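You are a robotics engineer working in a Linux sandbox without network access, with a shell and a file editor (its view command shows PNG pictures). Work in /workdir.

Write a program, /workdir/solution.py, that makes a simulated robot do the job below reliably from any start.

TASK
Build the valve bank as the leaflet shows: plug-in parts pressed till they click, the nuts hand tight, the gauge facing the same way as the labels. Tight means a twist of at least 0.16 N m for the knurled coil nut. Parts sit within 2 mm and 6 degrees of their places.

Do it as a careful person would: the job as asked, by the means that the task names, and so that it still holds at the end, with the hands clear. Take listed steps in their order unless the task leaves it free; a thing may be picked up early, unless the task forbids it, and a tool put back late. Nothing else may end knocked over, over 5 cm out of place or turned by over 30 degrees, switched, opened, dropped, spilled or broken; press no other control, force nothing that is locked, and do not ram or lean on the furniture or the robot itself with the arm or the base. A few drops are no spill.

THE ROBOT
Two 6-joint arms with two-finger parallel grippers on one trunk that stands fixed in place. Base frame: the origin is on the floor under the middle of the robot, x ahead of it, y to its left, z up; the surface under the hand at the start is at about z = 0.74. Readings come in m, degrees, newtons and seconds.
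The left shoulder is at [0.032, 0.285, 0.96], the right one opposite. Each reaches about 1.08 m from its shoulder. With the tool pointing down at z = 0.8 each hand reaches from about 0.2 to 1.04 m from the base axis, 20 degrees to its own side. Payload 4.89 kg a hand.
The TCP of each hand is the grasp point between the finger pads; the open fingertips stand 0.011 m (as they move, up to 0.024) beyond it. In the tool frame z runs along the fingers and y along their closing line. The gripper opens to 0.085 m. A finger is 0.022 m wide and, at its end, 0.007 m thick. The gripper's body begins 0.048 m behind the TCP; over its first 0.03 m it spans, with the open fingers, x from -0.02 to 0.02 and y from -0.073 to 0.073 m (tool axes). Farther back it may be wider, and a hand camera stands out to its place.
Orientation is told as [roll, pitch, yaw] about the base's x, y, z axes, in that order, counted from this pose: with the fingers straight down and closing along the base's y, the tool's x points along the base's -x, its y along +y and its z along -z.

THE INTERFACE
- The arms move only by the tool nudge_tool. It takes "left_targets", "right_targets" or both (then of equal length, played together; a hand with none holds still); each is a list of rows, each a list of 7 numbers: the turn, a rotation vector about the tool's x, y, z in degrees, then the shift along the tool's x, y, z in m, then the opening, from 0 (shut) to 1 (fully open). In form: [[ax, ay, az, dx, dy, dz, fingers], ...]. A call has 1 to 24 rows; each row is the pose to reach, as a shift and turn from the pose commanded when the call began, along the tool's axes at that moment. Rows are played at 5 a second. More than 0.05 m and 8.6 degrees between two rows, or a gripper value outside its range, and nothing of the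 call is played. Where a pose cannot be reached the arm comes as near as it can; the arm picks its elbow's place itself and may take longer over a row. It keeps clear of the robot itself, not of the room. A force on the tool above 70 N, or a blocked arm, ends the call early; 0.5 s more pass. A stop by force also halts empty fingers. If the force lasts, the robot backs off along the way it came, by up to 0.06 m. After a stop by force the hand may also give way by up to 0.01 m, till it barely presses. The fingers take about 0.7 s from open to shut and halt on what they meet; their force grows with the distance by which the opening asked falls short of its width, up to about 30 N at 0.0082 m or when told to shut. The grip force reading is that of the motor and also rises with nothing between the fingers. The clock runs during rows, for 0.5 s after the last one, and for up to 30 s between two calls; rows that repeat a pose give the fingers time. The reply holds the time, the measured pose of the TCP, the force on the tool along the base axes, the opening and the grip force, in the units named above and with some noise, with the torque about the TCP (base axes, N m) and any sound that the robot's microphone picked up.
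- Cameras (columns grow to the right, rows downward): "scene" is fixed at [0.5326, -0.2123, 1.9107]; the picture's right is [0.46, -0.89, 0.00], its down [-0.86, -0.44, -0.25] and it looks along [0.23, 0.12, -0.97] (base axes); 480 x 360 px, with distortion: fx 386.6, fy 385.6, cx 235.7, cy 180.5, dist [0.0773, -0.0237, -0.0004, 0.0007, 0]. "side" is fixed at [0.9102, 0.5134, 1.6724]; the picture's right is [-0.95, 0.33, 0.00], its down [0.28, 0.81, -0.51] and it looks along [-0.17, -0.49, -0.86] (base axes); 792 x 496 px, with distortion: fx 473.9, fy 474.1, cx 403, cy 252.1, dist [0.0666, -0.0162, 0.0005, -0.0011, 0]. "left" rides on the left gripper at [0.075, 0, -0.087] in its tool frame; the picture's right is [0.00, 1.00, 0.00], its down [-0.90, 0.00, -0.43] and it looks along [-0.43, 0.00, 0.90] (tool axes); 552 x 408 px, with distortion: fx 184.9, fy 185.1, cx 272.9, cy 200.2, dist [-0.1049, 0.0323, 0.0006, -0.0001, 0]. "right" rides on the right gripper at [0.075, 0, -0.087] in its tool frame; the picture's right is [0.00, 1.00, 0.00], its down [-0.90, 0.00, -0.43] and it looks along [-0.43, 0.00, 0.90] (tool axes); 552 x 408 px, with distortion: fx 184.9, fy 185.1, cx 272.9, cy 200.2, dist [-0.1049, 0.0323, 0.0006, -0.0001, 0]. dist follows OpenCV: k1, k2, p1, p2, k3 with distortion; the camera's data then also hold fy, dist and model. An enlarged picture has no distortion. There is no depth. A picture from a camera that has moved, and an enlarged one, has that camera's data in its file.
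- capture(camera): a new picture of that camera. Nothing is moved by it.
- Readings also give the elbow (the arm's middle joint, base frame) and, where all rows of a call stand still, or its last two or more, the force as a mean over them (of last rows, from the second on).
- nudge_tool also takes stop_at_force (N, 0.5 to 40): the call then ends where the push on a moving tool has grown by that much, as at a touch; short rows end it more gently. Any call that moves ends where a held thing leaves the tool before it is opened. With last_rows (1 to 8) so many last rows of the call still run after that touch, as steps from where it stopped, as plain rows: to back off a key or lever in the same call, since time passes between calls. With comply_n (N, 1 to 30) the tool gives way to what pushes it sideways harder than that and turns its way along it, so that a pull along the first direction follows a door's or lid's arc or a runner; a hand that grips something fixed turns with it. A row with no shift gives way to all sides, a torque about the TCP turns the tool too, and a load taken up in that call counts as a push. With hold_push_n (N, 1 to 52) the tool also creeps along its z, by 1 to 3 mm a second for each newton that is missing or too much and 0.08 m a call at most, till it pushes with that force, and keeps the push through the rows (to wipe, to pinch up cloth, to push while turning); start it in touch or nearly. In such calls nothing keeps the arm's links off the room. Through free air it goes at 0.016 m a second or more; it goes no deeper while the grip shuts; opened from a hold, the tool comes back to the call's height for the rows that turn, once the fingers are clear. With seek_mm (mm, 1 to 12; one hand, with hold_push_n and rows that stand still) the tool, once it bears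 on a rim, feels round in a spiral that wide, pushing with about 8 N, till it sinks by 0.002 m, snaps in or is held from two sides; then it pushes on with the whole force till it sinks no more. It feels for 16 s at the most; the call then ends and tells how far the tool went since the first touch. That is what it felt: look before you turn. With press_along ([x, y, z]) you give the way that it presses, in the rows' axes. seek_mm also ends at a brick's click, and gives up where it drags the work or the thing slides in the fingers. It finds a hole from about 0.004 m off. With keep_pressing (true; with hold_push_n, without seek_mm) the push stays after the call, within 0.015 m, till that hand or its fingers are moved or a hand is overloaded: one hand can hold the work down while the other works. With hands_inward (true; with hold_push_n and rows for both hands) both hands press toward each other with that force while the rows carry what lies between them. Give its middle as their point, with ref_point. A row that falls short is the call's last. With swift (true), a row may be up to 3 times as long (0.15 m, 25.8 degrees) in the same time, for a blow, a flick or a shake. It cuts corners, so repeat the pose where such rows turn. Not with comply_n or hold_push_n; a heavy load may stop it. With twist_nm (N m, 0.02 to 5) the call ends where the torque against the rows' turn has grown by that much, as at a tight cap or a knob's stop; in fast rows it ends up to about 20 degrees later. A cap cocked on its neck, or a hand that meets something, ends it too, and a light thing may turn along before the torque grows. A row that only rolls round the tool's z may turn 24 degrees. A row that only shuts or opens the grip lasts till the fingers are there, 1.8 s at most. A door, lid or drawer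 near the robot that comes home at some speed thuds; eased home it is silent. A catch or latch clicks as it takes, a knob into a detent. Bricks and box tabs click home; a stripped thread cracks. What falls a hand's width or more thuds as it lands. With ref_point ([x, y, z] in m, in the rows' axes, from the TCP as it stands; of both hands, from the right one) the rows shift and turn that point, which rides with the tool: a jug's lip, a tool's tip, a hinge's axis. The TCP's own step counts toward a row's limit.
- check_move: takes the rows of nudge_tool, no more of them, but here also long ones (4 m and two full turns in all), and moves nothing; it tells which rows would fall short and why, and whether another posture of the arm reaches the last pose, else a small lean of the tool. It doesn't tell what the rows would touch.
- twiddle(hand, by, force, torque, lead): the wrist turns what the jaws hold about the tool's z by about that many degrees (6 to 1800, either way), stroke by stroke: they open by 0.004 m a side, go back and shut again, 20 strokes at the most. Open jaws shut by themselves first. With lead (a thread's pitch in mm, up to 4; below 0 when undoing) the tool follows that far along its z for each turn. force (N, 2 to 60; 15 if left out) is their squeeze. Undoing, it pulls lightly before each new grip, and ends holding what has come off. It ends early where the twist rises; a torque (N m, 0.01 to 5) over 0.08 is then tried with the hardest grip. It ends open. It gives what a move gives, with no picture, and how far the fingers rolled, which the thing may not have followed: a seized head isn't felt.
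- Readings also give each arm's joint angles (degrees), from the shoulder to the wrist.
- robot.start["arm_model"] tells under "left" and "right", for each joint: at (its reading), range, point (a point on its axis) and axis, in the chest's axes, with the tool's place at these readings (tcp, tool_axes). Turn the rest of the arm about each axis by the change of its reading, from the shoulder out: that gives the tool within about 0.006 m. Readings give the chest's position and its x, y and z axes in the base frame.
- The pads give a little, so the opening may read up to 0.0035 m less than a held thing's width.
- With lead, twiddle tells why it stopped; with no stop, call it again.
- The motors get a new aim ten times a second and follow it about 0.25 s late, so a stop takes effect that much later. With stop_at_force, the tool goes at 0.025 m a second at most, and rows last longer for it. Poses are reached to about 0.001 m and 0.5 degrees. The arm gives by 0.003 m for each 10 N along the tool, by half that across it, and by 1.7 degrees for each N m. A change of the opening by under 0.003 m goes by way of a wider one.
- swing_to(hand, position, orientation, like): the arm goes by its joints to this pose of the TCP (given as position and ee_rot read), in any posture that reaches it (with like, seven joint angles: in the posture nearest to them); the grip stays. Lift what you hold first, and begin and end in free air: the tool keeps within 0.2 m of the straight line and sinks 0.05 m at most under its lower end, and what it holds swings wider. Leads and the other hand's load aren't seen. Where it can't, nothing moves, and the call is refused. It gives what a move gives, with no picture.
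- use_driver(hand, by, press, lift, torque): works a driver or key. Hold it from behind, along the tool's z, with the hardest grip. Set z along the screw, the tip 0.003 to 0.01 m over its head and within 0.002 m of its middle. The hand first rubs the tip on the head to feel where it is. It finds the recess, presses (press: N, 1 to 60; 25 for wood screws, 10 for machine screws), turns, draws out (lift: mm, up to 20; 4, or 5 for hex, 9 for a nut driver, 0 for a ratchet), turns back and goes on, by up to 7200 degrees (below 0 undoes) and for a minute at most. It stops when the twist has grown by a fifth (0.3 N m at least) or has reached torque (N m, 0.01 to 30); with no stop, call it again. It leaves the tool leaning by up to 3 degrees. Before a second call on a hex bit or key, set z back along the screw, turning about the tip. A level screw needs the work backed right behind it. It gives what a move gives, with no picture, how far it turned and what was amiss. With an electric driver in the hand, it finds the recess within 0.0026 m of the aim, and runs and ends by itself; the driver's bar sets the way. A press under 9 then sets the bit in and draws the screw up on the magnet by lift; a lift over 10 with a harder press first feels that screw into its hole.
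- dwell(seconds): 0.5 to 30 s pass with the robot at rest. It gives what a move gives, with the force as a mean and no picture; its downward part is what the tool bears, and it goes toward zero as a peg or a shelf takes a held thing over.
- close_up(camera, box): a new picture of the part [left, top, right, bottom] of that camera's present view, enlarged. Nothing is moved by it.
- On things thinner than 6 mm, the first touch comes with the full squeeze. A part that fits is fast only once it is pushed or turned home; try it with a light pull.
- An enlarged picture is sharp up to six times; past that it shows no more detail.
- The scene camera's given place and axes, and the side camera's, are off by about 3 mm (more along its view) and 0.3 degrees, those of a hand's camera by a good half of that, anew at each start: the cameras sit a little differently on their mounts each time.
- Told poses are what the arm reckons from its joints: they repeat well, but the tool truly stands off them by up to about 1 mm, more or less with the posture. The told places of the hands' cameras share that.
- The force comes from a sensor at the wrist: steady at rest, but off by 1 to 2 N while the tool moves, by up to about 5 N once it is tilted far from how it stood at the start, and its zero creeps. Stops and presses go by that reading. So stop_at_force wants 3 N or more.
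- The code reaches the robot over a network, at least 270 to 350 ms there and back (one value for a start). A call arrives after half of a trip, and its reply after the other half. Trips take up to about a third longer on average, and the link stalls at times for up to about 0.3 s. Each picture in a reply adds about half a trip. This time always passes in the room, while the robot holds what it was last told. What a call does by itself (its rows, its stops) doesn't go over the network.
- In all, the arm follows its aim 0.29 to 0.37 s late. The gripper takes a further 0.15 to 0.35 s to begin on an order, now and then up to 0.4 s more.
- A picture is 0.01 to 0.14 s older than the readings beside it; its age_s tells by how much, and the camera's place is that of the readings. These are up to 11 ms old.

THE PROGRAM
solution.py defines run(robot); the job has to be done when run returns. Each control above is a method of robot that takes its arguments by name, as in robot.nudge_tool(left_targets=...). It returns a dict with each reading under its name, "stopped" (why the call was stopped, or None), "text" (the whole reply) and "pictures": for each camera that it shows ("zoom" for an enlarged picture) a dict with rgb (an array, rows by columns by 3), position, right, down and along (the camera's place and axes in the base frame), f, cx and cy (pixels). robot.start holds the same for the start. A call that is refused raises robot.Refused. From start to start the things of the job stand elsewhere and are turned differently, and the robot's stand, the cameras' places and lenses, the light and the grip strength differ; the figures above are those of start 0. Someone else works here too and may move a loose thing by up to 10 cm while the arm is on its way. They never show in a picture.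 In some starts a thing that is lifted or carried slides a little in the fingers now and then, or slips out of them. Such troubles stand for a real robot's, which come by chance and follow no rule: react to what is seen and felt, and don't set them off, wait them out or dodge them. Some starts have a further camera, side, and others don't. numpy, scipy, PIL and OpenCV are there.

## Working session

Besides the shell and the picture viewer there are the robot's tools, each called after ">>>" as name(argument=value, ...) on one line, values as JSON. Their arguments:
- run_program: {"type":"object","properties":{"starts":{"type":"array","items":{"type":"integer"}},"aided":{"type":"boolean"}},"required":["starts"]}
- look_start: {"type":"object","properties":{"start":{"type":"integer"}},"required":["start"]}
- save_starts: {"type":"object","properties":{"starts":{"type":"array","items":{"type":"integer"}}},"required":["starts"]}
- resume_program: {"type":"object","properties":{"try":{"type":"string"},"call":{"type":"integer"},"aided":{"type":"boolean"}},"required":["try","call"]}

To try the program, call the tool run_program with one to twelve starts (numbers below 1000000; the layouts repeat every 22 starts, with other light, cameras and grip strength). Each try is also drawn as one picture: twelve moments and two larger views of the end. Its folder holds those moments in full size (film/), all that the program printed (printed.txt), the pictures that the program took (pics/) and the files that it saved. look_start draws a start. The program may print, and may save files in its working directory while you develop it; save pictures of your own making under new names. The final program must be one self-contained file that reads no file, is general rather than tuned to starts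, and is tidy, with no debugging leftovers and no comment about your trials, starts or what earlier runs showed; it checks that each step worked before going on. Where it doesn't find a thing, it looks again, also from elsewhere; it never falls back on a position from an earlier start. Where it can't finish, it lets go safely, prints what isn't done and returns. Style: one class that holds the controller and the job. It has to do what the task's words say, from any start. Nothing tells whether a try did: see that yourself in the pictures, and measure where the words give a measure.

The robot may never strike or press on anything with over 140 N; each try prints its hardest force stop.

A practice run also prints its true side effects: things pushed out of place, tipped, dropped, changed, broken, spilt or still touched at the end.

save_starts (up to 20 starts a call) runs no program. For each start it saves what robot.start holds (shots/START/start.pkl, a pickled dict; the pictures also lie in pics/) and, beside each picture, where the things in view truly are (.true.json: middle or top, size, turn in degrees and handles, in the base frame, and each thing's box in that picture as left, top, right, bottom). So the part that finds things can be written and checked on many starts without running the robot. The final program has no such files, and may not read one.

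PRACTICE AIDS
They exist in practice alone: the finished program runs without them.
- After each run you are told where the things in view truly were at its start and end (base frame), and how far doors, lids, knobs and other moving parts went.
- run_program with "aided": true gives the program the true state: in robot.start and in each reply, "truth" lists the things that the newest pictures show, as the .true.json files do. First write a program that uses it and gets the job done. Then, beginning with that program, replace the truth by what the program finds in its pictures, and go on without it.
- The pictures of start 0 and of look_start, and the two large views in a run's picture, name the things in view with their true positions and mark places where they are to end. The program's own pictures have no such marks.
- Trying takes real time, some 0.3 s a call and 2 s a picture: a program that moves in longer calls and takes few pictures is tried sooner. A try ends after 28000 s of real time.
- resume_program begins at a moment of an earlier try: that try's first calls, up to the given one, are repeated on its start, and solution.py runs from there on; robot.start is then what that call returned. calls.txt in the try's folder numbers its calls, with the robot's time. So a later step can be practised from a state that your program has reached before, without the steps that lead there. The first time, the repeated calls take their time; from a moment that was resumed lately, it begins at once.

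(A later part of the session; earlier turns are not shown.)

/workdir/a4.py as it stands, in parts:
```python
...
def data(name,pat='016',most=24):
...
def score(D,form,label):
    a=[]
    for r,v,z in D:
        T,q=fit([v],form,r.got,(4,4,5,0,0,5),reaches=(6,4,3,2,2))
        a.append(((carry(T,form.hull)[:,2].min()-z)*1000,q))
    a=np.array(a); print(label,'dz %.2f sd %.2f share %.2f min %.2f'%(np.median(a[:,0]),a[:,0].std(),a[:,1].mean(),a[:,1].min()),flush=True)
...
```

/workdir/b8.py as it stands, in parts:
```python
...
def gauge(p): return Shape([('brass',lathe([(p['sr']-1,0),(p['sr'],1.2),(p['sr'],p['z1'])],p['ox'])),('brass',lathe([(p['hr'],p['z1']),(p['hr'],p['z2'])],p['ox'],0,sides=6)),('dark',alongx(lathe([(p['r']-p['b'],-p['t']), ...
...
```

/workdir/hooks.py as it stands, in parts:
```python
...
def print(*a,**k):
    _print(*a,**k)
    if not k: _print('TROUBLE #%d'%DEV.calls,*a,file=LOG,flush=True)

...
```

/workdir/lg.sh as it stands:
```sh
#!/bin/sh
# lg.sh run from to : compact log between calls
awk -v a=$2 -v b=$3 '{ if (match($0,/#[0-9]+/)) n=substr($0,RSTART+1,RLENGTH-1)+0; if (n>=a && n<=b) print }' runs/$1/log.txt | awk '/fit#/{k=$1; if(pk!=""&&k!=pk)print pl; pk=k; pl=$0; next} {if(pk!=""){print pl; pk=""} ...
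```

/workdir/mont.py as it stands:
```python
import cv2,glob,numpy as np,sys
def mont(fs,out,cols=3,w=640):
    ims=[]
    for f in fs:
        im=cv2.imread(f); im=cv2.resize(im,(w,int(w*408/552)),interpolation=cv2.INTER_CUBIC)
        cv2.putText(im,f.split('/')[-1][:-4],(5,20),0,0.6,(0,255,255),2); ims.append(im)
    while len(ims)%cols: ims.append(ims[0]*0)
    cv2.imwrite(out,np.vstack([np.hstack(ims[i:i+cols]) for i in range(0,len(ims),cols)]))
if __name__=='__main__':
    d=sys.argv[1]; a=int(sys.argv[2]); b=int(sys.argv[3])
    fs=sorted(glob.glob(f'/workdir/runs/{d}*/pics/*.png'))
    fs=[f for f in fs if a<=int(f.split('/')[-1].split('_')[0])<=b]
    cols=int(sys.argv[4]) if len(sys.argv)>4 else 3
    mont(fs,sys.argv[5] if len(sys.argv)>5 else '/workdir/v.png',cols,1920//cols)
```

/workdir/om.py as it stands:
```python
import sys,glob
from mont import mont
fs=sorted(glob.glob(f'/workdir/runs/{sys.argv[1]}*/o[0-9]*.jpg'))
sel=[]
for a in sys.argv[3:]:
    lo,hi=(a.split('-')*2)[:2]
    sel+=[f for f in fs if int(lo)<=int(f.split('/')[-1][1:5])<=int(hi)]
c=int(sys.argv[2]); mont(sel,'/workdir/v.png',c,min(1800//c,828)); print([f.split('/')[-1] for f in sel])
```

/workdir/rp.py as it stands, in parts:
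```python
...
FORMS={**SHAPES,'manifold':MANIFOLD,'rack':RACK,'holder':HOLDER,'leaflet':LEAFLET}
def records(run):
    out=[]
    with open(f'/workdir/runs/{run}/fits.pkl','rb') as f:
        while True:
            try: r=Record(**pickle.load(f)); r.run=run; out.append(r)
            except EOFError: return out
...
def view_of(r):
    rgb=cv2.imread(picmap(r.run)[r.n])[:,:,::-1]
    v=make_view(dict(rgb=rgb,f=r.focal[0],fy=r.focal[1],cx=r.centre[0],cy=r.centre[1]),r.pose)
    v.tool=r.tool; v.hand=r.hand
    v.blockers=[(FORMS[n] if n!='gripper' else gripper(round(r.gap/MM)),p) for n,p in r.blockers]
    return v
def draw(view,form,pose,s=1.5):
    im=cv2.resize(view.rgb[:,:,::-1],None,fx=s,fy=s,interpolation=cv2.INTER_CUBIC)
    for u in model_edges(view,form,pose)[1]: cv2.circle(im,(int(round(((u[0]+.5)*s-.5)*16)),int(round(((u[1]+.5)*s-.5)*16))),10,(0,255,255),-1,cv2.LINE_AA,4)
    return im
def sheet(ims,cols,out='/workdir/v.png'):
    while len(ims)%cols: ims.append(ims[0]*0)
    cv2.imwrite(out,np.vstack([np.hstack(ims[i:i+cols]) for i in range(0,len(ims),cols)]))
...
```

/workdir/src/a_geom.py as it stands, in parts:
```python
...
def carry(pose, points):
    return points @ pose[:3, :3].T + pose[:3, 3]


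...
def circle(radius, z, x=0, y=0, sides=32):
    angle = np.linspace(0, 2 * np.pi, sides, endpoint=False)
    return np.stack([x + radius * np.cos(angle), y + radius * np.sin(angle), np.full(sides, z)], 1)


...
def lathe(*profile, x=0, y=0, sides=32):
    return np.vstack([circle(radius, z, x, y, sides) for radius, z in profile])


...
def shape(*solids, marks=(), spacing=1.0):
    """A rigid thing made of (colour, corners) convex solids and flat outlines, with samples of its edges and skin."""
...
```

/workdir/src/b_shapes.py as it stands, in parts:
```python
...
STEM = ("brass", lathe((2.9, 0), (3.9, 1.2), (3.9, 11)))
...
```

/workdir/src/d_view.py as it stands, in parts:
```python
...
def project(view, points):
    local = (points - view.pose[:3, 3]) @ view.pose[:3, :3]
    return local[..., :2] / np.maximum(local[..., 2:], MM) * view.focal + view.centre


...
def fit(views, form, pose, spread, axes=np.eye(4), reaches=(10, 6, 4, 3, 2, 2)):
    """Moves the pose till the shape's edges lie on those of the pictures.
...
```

```bash
cd /workdir && ./lg.sh 016_start0 49 58 170; grep "TAKE\|TROUBLE\|SLIP\|MISFIT c" runs/016_start5/log.txt | cut -c1-150 | grep -v "gasket\|coil"; python3 om.py 016_start0 3 52-55 84
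```

```text
 #49 98s rise<let_go<set_down r [719.3 79.6 813.4] [-0.3 -20.2 20.1] F [0.6 -0.1 -1.2] Tz 0.01 gap 41.7 0.1 
TAKE after #49 gasket right [704.7 -297.5 757. ] -> [850.6 -82.9 770. ] seat tilt 0>0 w32 slack 6.0 6.0 cost 1.43 1
 #50 102s fingers<travel<take r [719.3 79.6 813.4] [-0.3 -20.2 20.1] F [0.5 -0.2 -1.3] Tz 0.03 gap 49.6 0.0 
 #51 105s travel<take<advance r [705.6 -297.8 825.5] [0. 0.1 -4.8] F [0.2 0.6 -0.7] Tz 0.02 gap 44.0 0.0 
 fit#52 gasket 0.94 [704.5 -297.6 757.3] d [-0.2 -0.1 0.3] [0. 0. -0.]
 #53 108s move<lower<take r [704.7 -297.2 781.4] [0. 0.1 -4.8] F [0.3 0.3 -1.2] Tz 0.01 gap 44.0 0.0 
 fit#54 gasket 0.96 [704.3 -297.8 757.3] d [-0.2 -0.2 -0. ] [0. 0. -0.]
 #55 111s fingers<take<advance r [704.7 -297. 784.2] [0. 0. -4.8] F [-1.1 0.9 4.3] Tz 0.03 gap 0.0 20.3 
TROUBLE #55 Step 1, gasket: the fingers haven't closed on the gasket as they should
WITHDRAW
 #56 113s fingers<withdraw<build r [704.7 -296.9 784.6] [0. 0.1 -4.9] F [0.3 1.1 -0.2] Tz 0.01 gap 5.6 0.0 
 #57 115s rise<withdraw<build r [704.3 -297.2 826.2] [0. 0. -4.9] F [-0.2 0. -0.7] Tz 0.02 gap 5.9 0.1 
 #58 119s travel<use<overlook r [449.2 -579.7 1050. ] [-0.1 0. 0.1] F [-0.1 0.9 -0.3] Tz 0.01 gap 5.9 0.1 
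TAKE after #111 red valve left [714.  364.5 740. ] -> [850.5 -33.7 771. ] seat tilt 6>6 w30 slack 6.0 6.0 cost 1.22 1
TAKE after #139 blue valve left [902.4 401.7 740. ] -> [850.4 -91.7 771. ] seat tilt 12>12 w30 slack 6.0 3.5 cost 1.98 1
SLIP blue valve [ 0.2 -0.   0.6] [ 0.  -1.2  0. ]
TAKE after #165 green valve left [835.1 245.2 740. ] -> [ 850.4 -149.7  771. ] seat tilt 28>28 w30 slack 6.0 5.0 cost 2.09 1
TAKE after #197 blanking block right [ 693.5 -440.1  740. ] -> [ 850.3 -207.7  771. ] seat tilt 0>0 w52 slack 6.0 5.0 cost 1.35 1
TROUBLE #209 Step 8, blanking block: the blanking block has slipped out of the fingers
TAKE after #216 blanking block right [ 713.  -412.7  740. ] -> [ 850.3 -207.7  771. ] seat tilt 6>6 w52 slack 3.5 5.0 cost 1.83 1
TAKE after #295 nut right [732.1 121.5 740. ] -> [850.5 -33.7 835. ] seat tilt 6>6 w26 slack 6.0 6.0 cost 1.14 1
TROUBLE #388 Step 12, nut: the nut doesn't sit in its place
TAKE after #397 nut right [785.6 170.2 740. ] -> [850.5 -33.7 835. ] seat tilt 12>12 w26 slack 6.0 6.0 cost 1.23 1
TROUBLE #409 Step 12, nut: the nut has slipped out of the fingers
TAKE after #414 nut left [943.1 184.7 740. ] -> [850.5 -33.7 835. ] seat tilt 12>12 w26 slack 6.0 6.0 cost 1.25 1
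SLIP nut [-0.4 -0.  -1.8] [ 0.  -0.2 -0. ]
TROUBLE #453 Step 12, nut: the nut doesn't go in
TAKE after #463 nut left [828.  180.5 740. ] -> [850.5 -33.7 835. ] seat tilt 12>12 w26 slack 6.0 6.0 cost 1.52 1
SLIP nut [0.7 0.  0.2] [-0.   2.7  0. ]
TAKE after #513 nut left [942.9 185.1 740. ] -> [850.4 -91.7 835. ] seat tilt 20>20 w26 slack 6.0 5.0 cost 1.78 1
TROUBLE #602 Step 13, nut: the nut doesn't sit in its place
TROUBLE #687 Step 13, nut: the hands can't get at the nut
TROUBLE #768 Step 13, nut: the hands can't get at the nut
TROUBLE #854 Step 13, nut: the hands can't get at the nut
TROUBLE #861 SKIP 13
TROUBLE #940 Step 14, nut: the hands can't get at the nut
TROUBLE #1023 Step 14, nut: the hands can't get at the nut
TROUBLE #1106 Step 14, nut: the hands can't get at the nut
TROUBLE #1193 Step 14, nut: the hands can't get at the nut
TROUBLE #1198 SKIP 14
TAKE after #1198 silencer right [ 651.4 -301.4  740. ] -> [ 872.3 -268.7  757. ] seat tilt 0>0 w15 slack 6.0 6.0 cost 1.11 1
TAKE after #1204 silencer right [ 652.  -301.1  740. ] -> [ 872.3 -268.7  757. ] seat tilt 0>0 w15 slack 6.0 6.0 cost 1.01 1
TAKE after #1223 silencer right [ 738.5 -369.7  740. ] -> [ 828.3 -268.7  757. ] seat tilt 0>0 w15 slack 6.0 6.0 cost 1.11 1
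TAKE after #1225 silencer right [ 738.6 -369.3  740. ] -> [ 828.3 -268.7  757. ] seat tilt 0>0 w15 slack 6.0 6.0 cost 1.01 1
TROUBLE #1235 Step 16, silencer: the silencer has slipped out of the fingers
TAKE after #1240 silencer right [ 825.4 -268.7  768. ] -> [ 828.3 -268.7  757. ] seat tilt 0>0 w15 slack 6.0 6.0 cost 1.14 1
TAKE after #1243 silencer right [ 824.3 -269.3  768. ] -> [ 828.3 -268.7  757. ] seat tilt 0>0 w15 slack 6.0 6.0 cost 1.01 1
SLIP silencer [-5.2  0.1 -2. ] [0.  1.8 0. ]
TAKE after #1272 coupling right [ 768.3 -209.   740. ] -> [826.5  25.3 757. ] seat tilt 6>6 w14 slack 6.0 6.0 cost 1.15 1
TAKE after #1274 coupling right [ 768.5 -209.   740. ] -> [826.5  25.3 757. ] seat tilt 6>6 w14 slack 6.0 6.0 cost 1.06 1
MISFIT coupling 2.8 ['snap']
MISFIT coupling 2.6 ['snap']
MISFIT coupling 2.2 ['snap']
TROUBLE #1317 Step 17, coupling: the coupling doesn't sit in its place
TAKE after #1324 coupling left [824.   25.1 768. ] -> [826.5  25.3 757. ] seat tilt 0>0 w14 slack 6.0 6.0 cost 1.12 1
TROUBLE #1328 Step 17, coupling: the coupling isn't where it was
TAKE after #1333 coupling right [823.8  25.7 768. ] -> [826.5  25.3 757. ] seat tilt 6>6 w14 slack 6.0 6.0 cost 1.17 1
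TAKE after #1339 coupling right [820.9  25.8 768. ] -> [826.5  25.3 757. ] seat tilt 6>6 w14 slack 6.0 6.0 cost 1.06 1
TROUBLE #1345 Step 17, coupling: the coupling isn't where it was
TAKE after #1350 coupling left [823.8  25.5 768. ] -> [826.5  25.3 757. ] seat tilt 0>0 w14 slack 6.0 6.0 cost 1.19 1
TROUBLE #1356 Step 17, coupling: the coupling isn't where it was
TROUBLE #1361 SKIP 17
TAKE after #1361 gauge right [ 979.5 -235.4  753.7] -> [674.3 157.2 753.7] stop tilt 12>12 w42 slack 6.0 6.0 cost 4.37 2
TAKE after #1379 gauge left [674.6 157.6 753.7] -> [868.5  25.3 757. ] seat tilt 36>58 w42 slack 6.0 5.0 cost 3.28 1
TROUBLE #1414 The valve bank is built.
['o0052_gasket.jpg', 'o0054_gasket.jpg', 'o0084_gasket.jpg']
```

View /workdir/v.png

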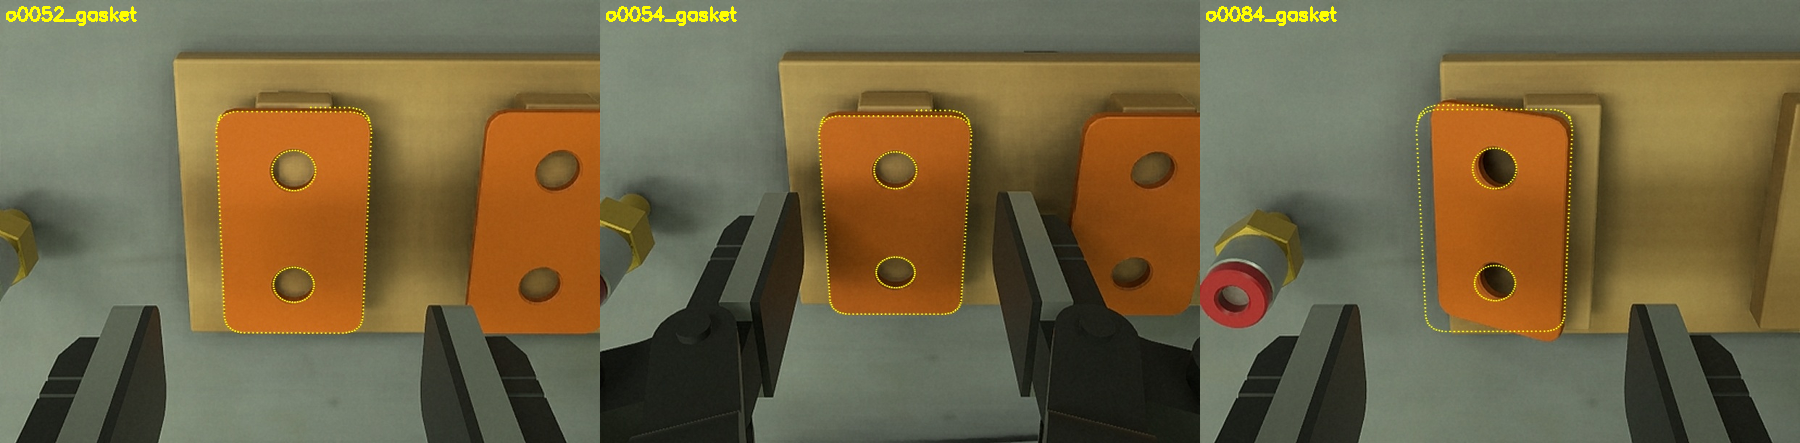

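```bash
cd /workdir && ./lg.sh 016_start5 1272 1297 150 | grep -v manifold; python3 om.py 016_start5 3 1274 1278-1284 1292-1297
```

```text
 fit#1272 silencer 0.91 [827.5 -268.2 757.7] d [-0.1 0.1 0.4] [-0.2 0.1 -0.1]
MISFIT silencer 0.4 ['snap']
TAKE after #1272 coupling right [768.3 -209. 740. ] -> [826.5 25.3 757. ] seat tilt 6>6 w14 slack 6.0 6.0 cost 1.15 1
 #1273 2923s travel<take<advance r [766.4 -209.6 831. ] [0. -6.3 17.8] F [1.2 0.7 0. ] Tz 0.02 gap 26.9 0.0 
 fit#1274 coupling 0.87 [768.5 -209. 740.2] d [0.1 0.1 0.2] [0. 0. -1.]
TAKE after #1274 coupling right [768.5 -209. 740. ] -> [826.5 25.3 757. ] seat tilt 6>6 w14 slack 6.0 6.0 cost 1.06 1
 #1275 2926s travel<take<advance r [767.3 -210. 830. ] [0. -5.7 26.5] F [1.5 0.3 0.5] Tz 0.01 gap 26.9 0.0 
 fit#1276 coupling 0.86 [768.4 -209.2 740.2] d [-0.1 -0.2 0.2] [0. 0. 2.2]
 #1277 2928s move<settle<take r [766.5 -210. 830.9] [0.2 -6.2 29.1] F [1.1 -0.2 -0.2] Tz 0.02 gap 26.9 0.0 
 #1278 2931s move<lower<take r [766.6 -210.3 786.2] [0. -5.7 28.6] F [1.4 0.3 -0.1] Tz 0.02 gap 26.9 0.0 
 fit#1279 coupling 0.86 [768.1 -209.1 740.2] d [-0.2 0.1 -0. ] [0. 0. -0.9]
 #1280 2933s fingers<take<advance r [766.6 -210.5 786.2] [0. -5.7 28.6] F [1.9 0. 0.3] Tz 0.02 gap 14.9 26.3 
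 fit#1281 coupling 0.82 [768.5 -209.4 740. ] d [0.4 0.2 -0.2] [0.1 0.2 0. ]
 #1282 2936s rise<take<advance r [766.4 -210.5 830.6] [0. -5.7 28.6] F [0.7 0.9 -1. ] Tz -0.02 gap 14.9 25.2 
 #1283 2939s travel<bring<enter r [824.2 26.2 830.4] [-0.2 -6.1 -14.9] F [1.6 0.2 0.3] Tz 0.0 gap 14.9 25.8 
 fit#1284 coupling 0.85 [827.5 25.5 783.7] d [0.3 -0. -0.4] [0.1 -0.1 0. ]
 #1286 2942s move<enter<install r [824.4 26.3 817.1] [0. -5.6 -14.9] F [1.3 0.4 0. ] Tz 0.01 gap 14.9 25.6 
 #1287 2945s move<lower<feel_down r [824.2 25.8 810.4] [0. -5.6 -15.4] F [1.2 0.1 0.4] Tz 0.0 gap 14.9 25.7 STOP9 
 #1288 2946s press<install<advance r [824.2 25.8 810.4] [0. -5.6 -15.4] F [0.6 0.2 2.9] Tz 0.01 gap 14.9 25.4 
 #1289 2948s press<install<advance r [824.3 26. 809.5] [0. -5.6 -15.4] F [0.6 -0.1 3.6] Tz 0.01 gap 14.9 25.9 
 #1290 2950s press<install<advance r [824.3 26. 809. ] [0. -5.7 -15.4] F [0.1 -0.2 4.9] Tz 0.01 gap 14.9 25.3 
 #1291 2951s press<install<advance r [824.2 26.1 808.3] [0. -5.7 -15.4] F [0.1 -0.1 6.7] Tz 0.01 gap 14.9 25.6 
 #1292 2953s press<install<advance r [824.3 26.2 807.7] [0. -5.7 -15.4] F [0.2 -0.5 8.4] Tz 0.01 gap 14.9 26.0 
 #1293 2954s press<install<advance r [824.6 26.5 806.9] [0. -5.8 -15.4] F [0.2 -0.7 9.6] Tz 0.0 gap 14.9 26.1 
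 #1294 2956s press<install<advance r [825. 26.4 804.1] [0. -5.7 -15.4] F [-0.2 -0.8 8.1] Tz 0.01 gap 14.9 25.6 snap 
 #1295 2957s move<relieve<let_go r [825. 26.4 804.1] [0. -5.7 -15.4] F [0.5 -0.4 4.6] Tz 0.02 gap 14.9 26.3 
 #1296 2959s fingers<let_go<install r [825.1 26.4 804.1] [0. -5.7 -15.4] F [1.3 0. 0.4] Tz 0.01 gap 26.9 0.1 
 #1297 2961s rise<let_go<install r [824.4 25.3 847.3] [0. -5.7 -15.4] F [1.3 -0.1 0. ] Tz 0.01 gap 26.9 0.1 
['o1274_coupling.jpg', 'o1279_coupling.jpg', 'o1281_coupling.jpg', 'o1284_coupling.jpg']
```

```bash
cd /workdir && ./lg.sh 016_start5 1298 1317 150 | grep -v manifold; python3 om.py 016_start5 3 1279 1284 1299 1305-1317; cp v.png v2.png; python3 - <<'E'
import cv2,glob
fs=sorted(glob.glob('/workdir/runs/016_start3/o0*gauge.jpg')); print(fs)
from mont import mont
mont(fs[:3],'/workdir/v3.png',3,600)
E
```

```text
 fit#1299 coupling 0.83 [825.5 25.9 760.1] d [-0. 0.4 -2.2] [-0. 1.7 -0.7]
MISFIT coupling 2.8 ['snap']
 #1300 2964s fingers<travel<press_on_top r [824.5 25.3 847.2] [0. -5.7 -15.4] F [0.9 0.6 0. ] Tz -0.02 gap 0.0 20.7 
 #1301 2968s travel<press_on_top<secure r [826.5 25.5 861.8] [0.2 0. 30.1] F [1. 0.6 -0.7] Tz 0.0 gap 0.0 21.1 
 #1303 2975s move<lower<press_on_top r [826.7 25.5 818. ] [0.2 0. 30. ] F [0.6 0.7 0.4] Tz 0.01 gap 0.0 21.3 STOP24 
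 #1304 2977s press_on_top<secure<install r [826. 26. 816.7] [0.1 -0.3 30. ] F [-6.4 -2.8 29.5] Tz 0.0 gap 0.0 16.0 
 #1305 2978s rise<press_on_top<secure r [826.5 25.3 844.8] [0.1 -0.3 29.5] F [0.8 0.3 0.5] Tz -0.02 gap 0.0 21.0 
 fit#1307 coupling 0.86 [825.6 25.4 759.6] d [-0.6 -0.1 -2.5] [-0.1 0.5 -0.2]
MISFIT coupling 2.6 ['snap']
 #1308 2982s travel<press_on_top<secure r [826.9 25.5 862.2] [-0.1 0.2 30. ] F [1.1 0.5 -0.2] Tz -0.02 gap 0.0 21.2 
 #1310 2984s move<settle<press_on_top r [825.9 26.1 860.9] [-0.1 0.2 30. ] F [1. 0.2 -0.2] Tz 0.01 gap 0.0 21.5 
 #1311 2986s move<settle<press_on_top r [826. 24.6 862. ] [0.1 -0.2 30. ] F [0.7 0.4 -0.2] Tz -0.01 gap 0.0 21.0 
 #1312 2987s move<settle<press_on_top r [826.7 25.4 861.8] [0.1 -0.2 29.5] F [0.7 0.3 0. ] Tz -0.01 gap 0.0 21.0 
 #1313 2993s move<lower<press_on_top r [826.1 26.2 816.9] [0. 0.1 29.9] F [-0.1 0. 3.4] Tz -0.01 gap 0.0 15.7 
 #1314 2995s press_on_top<secure<install r [825.9 26.3 816.5] [-0.1 -0.3 29.9] F [-4. -1.2 29.6] Tz 0.01 gap 0.0 16.2 
 #1315 2996s rise<press_on_top<secure r [825.7 26.1 844.6] [0. 0.1 29.9] F [1.4 0.2 -0.2] Tz -0.01 gap 0.0 21.5 
 fit#1317 coupling 0.86 [825.3 25.4 759.2] d [-0.7 -0.1 -2.9] [-0. -0.1 -0.2]
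MISFIT coupling 2.2 ['snap']
TROUBLE #1317 Step 17, coupling: the coupling doesn't sit in its place
WITHDRAW
['o1279_coupling.jpg', 'o1284_coupling.jpg', 'o1299_coupling.jpg', 'o1306_manifold.jpg', 'o1307_coupling.jpg', 'o1309_manifold.jpg', 'o1316_manifold.jpg', 'o1317_coupling.jpg']
['/workdir/runs/016_start3/o0702_gauge.jpg', '/workdir/runs/016_start3/o0716_gauge.jpg', '/workdir/runs/016_start3/o0726_gauge.jpg']
```

View /workdir/v2.png

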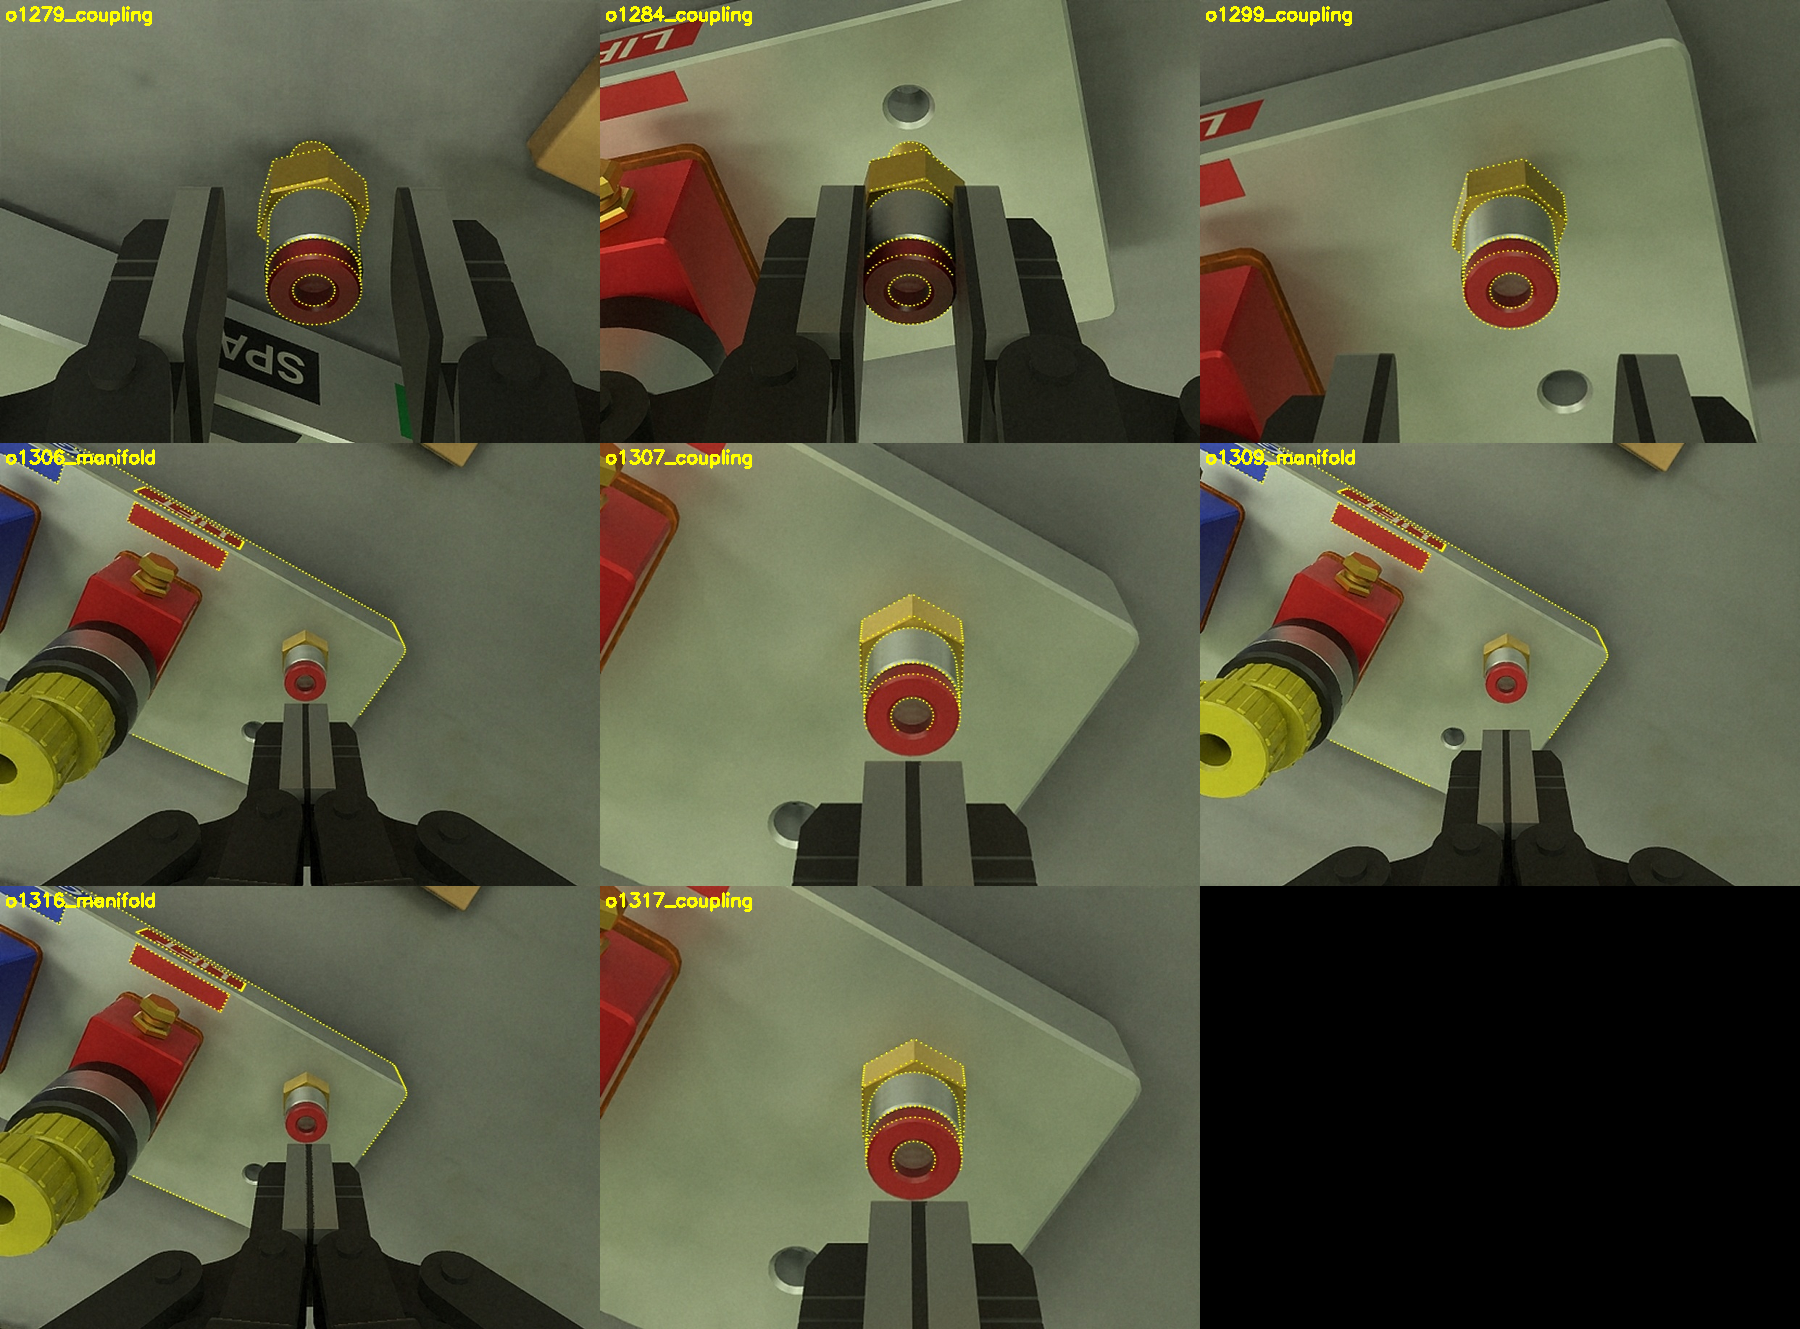

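View /workdir/v3.png

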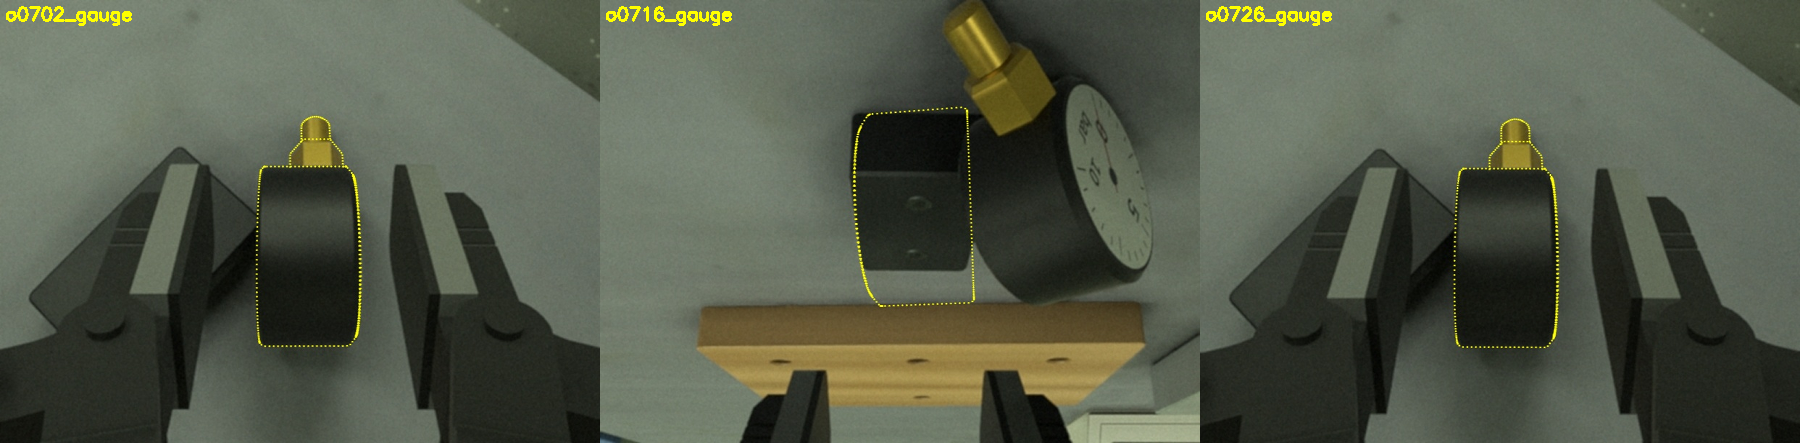

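```bash
cd /workdir && cat > a5.py <<'E'
from a4 import *
D=data('coupling',most=14)
for rm,rr,zt,hexr in product((7.15,7.45),(7,7.2,7.45),(35.7,36),(9.25,)):
  for z1 in (31.5,32.3):
    score(D,shape(STEM, ("brass", lathe((hexr, 11), (hexr, 19.7), sides=6)), ("metal", lathe((rm, 19.7), (rm, z1))),("red", lathe((rr, z1), (rr, zt-.4),(rr-.4,zt))), marks=[circle(3.1, zt)]),f'coupling {rm} {rr} {zt} {z1}')
E
export OMP_NUM_THREADS=1 OPENBLAS_NUM_THREADS=1; python3 a5.py | sort -k11 -n -r | head -6; cat > a3.py <<'E'
from rp import *
ims=[]
for run,name,k in [('016_start0','coupling',2),('016_start3','coupling',2),('016_start13','coupling',2),('016_start0','silencer',2),('016_start3','silencer',5),('016_start13','silencer',2)]:
    r=[r for r in records(run) if r.name==name and 'examine' in r.who][k]
    v=view_of(r); v.rgb=(255*(v.rgb/255.)**0.7).astype(np.uint8)
    T,q=fit([v],FORMS[name],r.got,(4,4,1,0,0,5),reaches=(6,4,3,2,2,2))
    im=draw(v,FORMS[name],T,2.5); c=(project(v,carry(T,FORMS[name].middle))*2.5).astype(int)
    ims.append(cv2.getRectSubPix(im,(400,620),tuple(map(float,c))))
sheet(ims,3)
E
python3 a3.py
```

```text
coupling 7.15 7 35.7 32.3 dz 1.17 sd 0.55 share 0.79 min 0.61
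coupling 7.15 7 36 32.3 dz 0.25 sd 0.51 share 0.76 min 0.61
coupling 7.45 7 35.7 31.5 dz 0.72 sd 0.75 share 0.74 min 0.53
coupling 7.15 7.2 35.7 32.3 dz 0.09 sd 0.70 share 0.74 min 0.58
coupling 7.15 7.2 36 32.3 dz -0.76 sd 0.85 share 0.73 min 0.60
coupling 7.45 7.2 35.7 32.3 dz -0.48 sd 0.95 share 0.71 min 0.63
```

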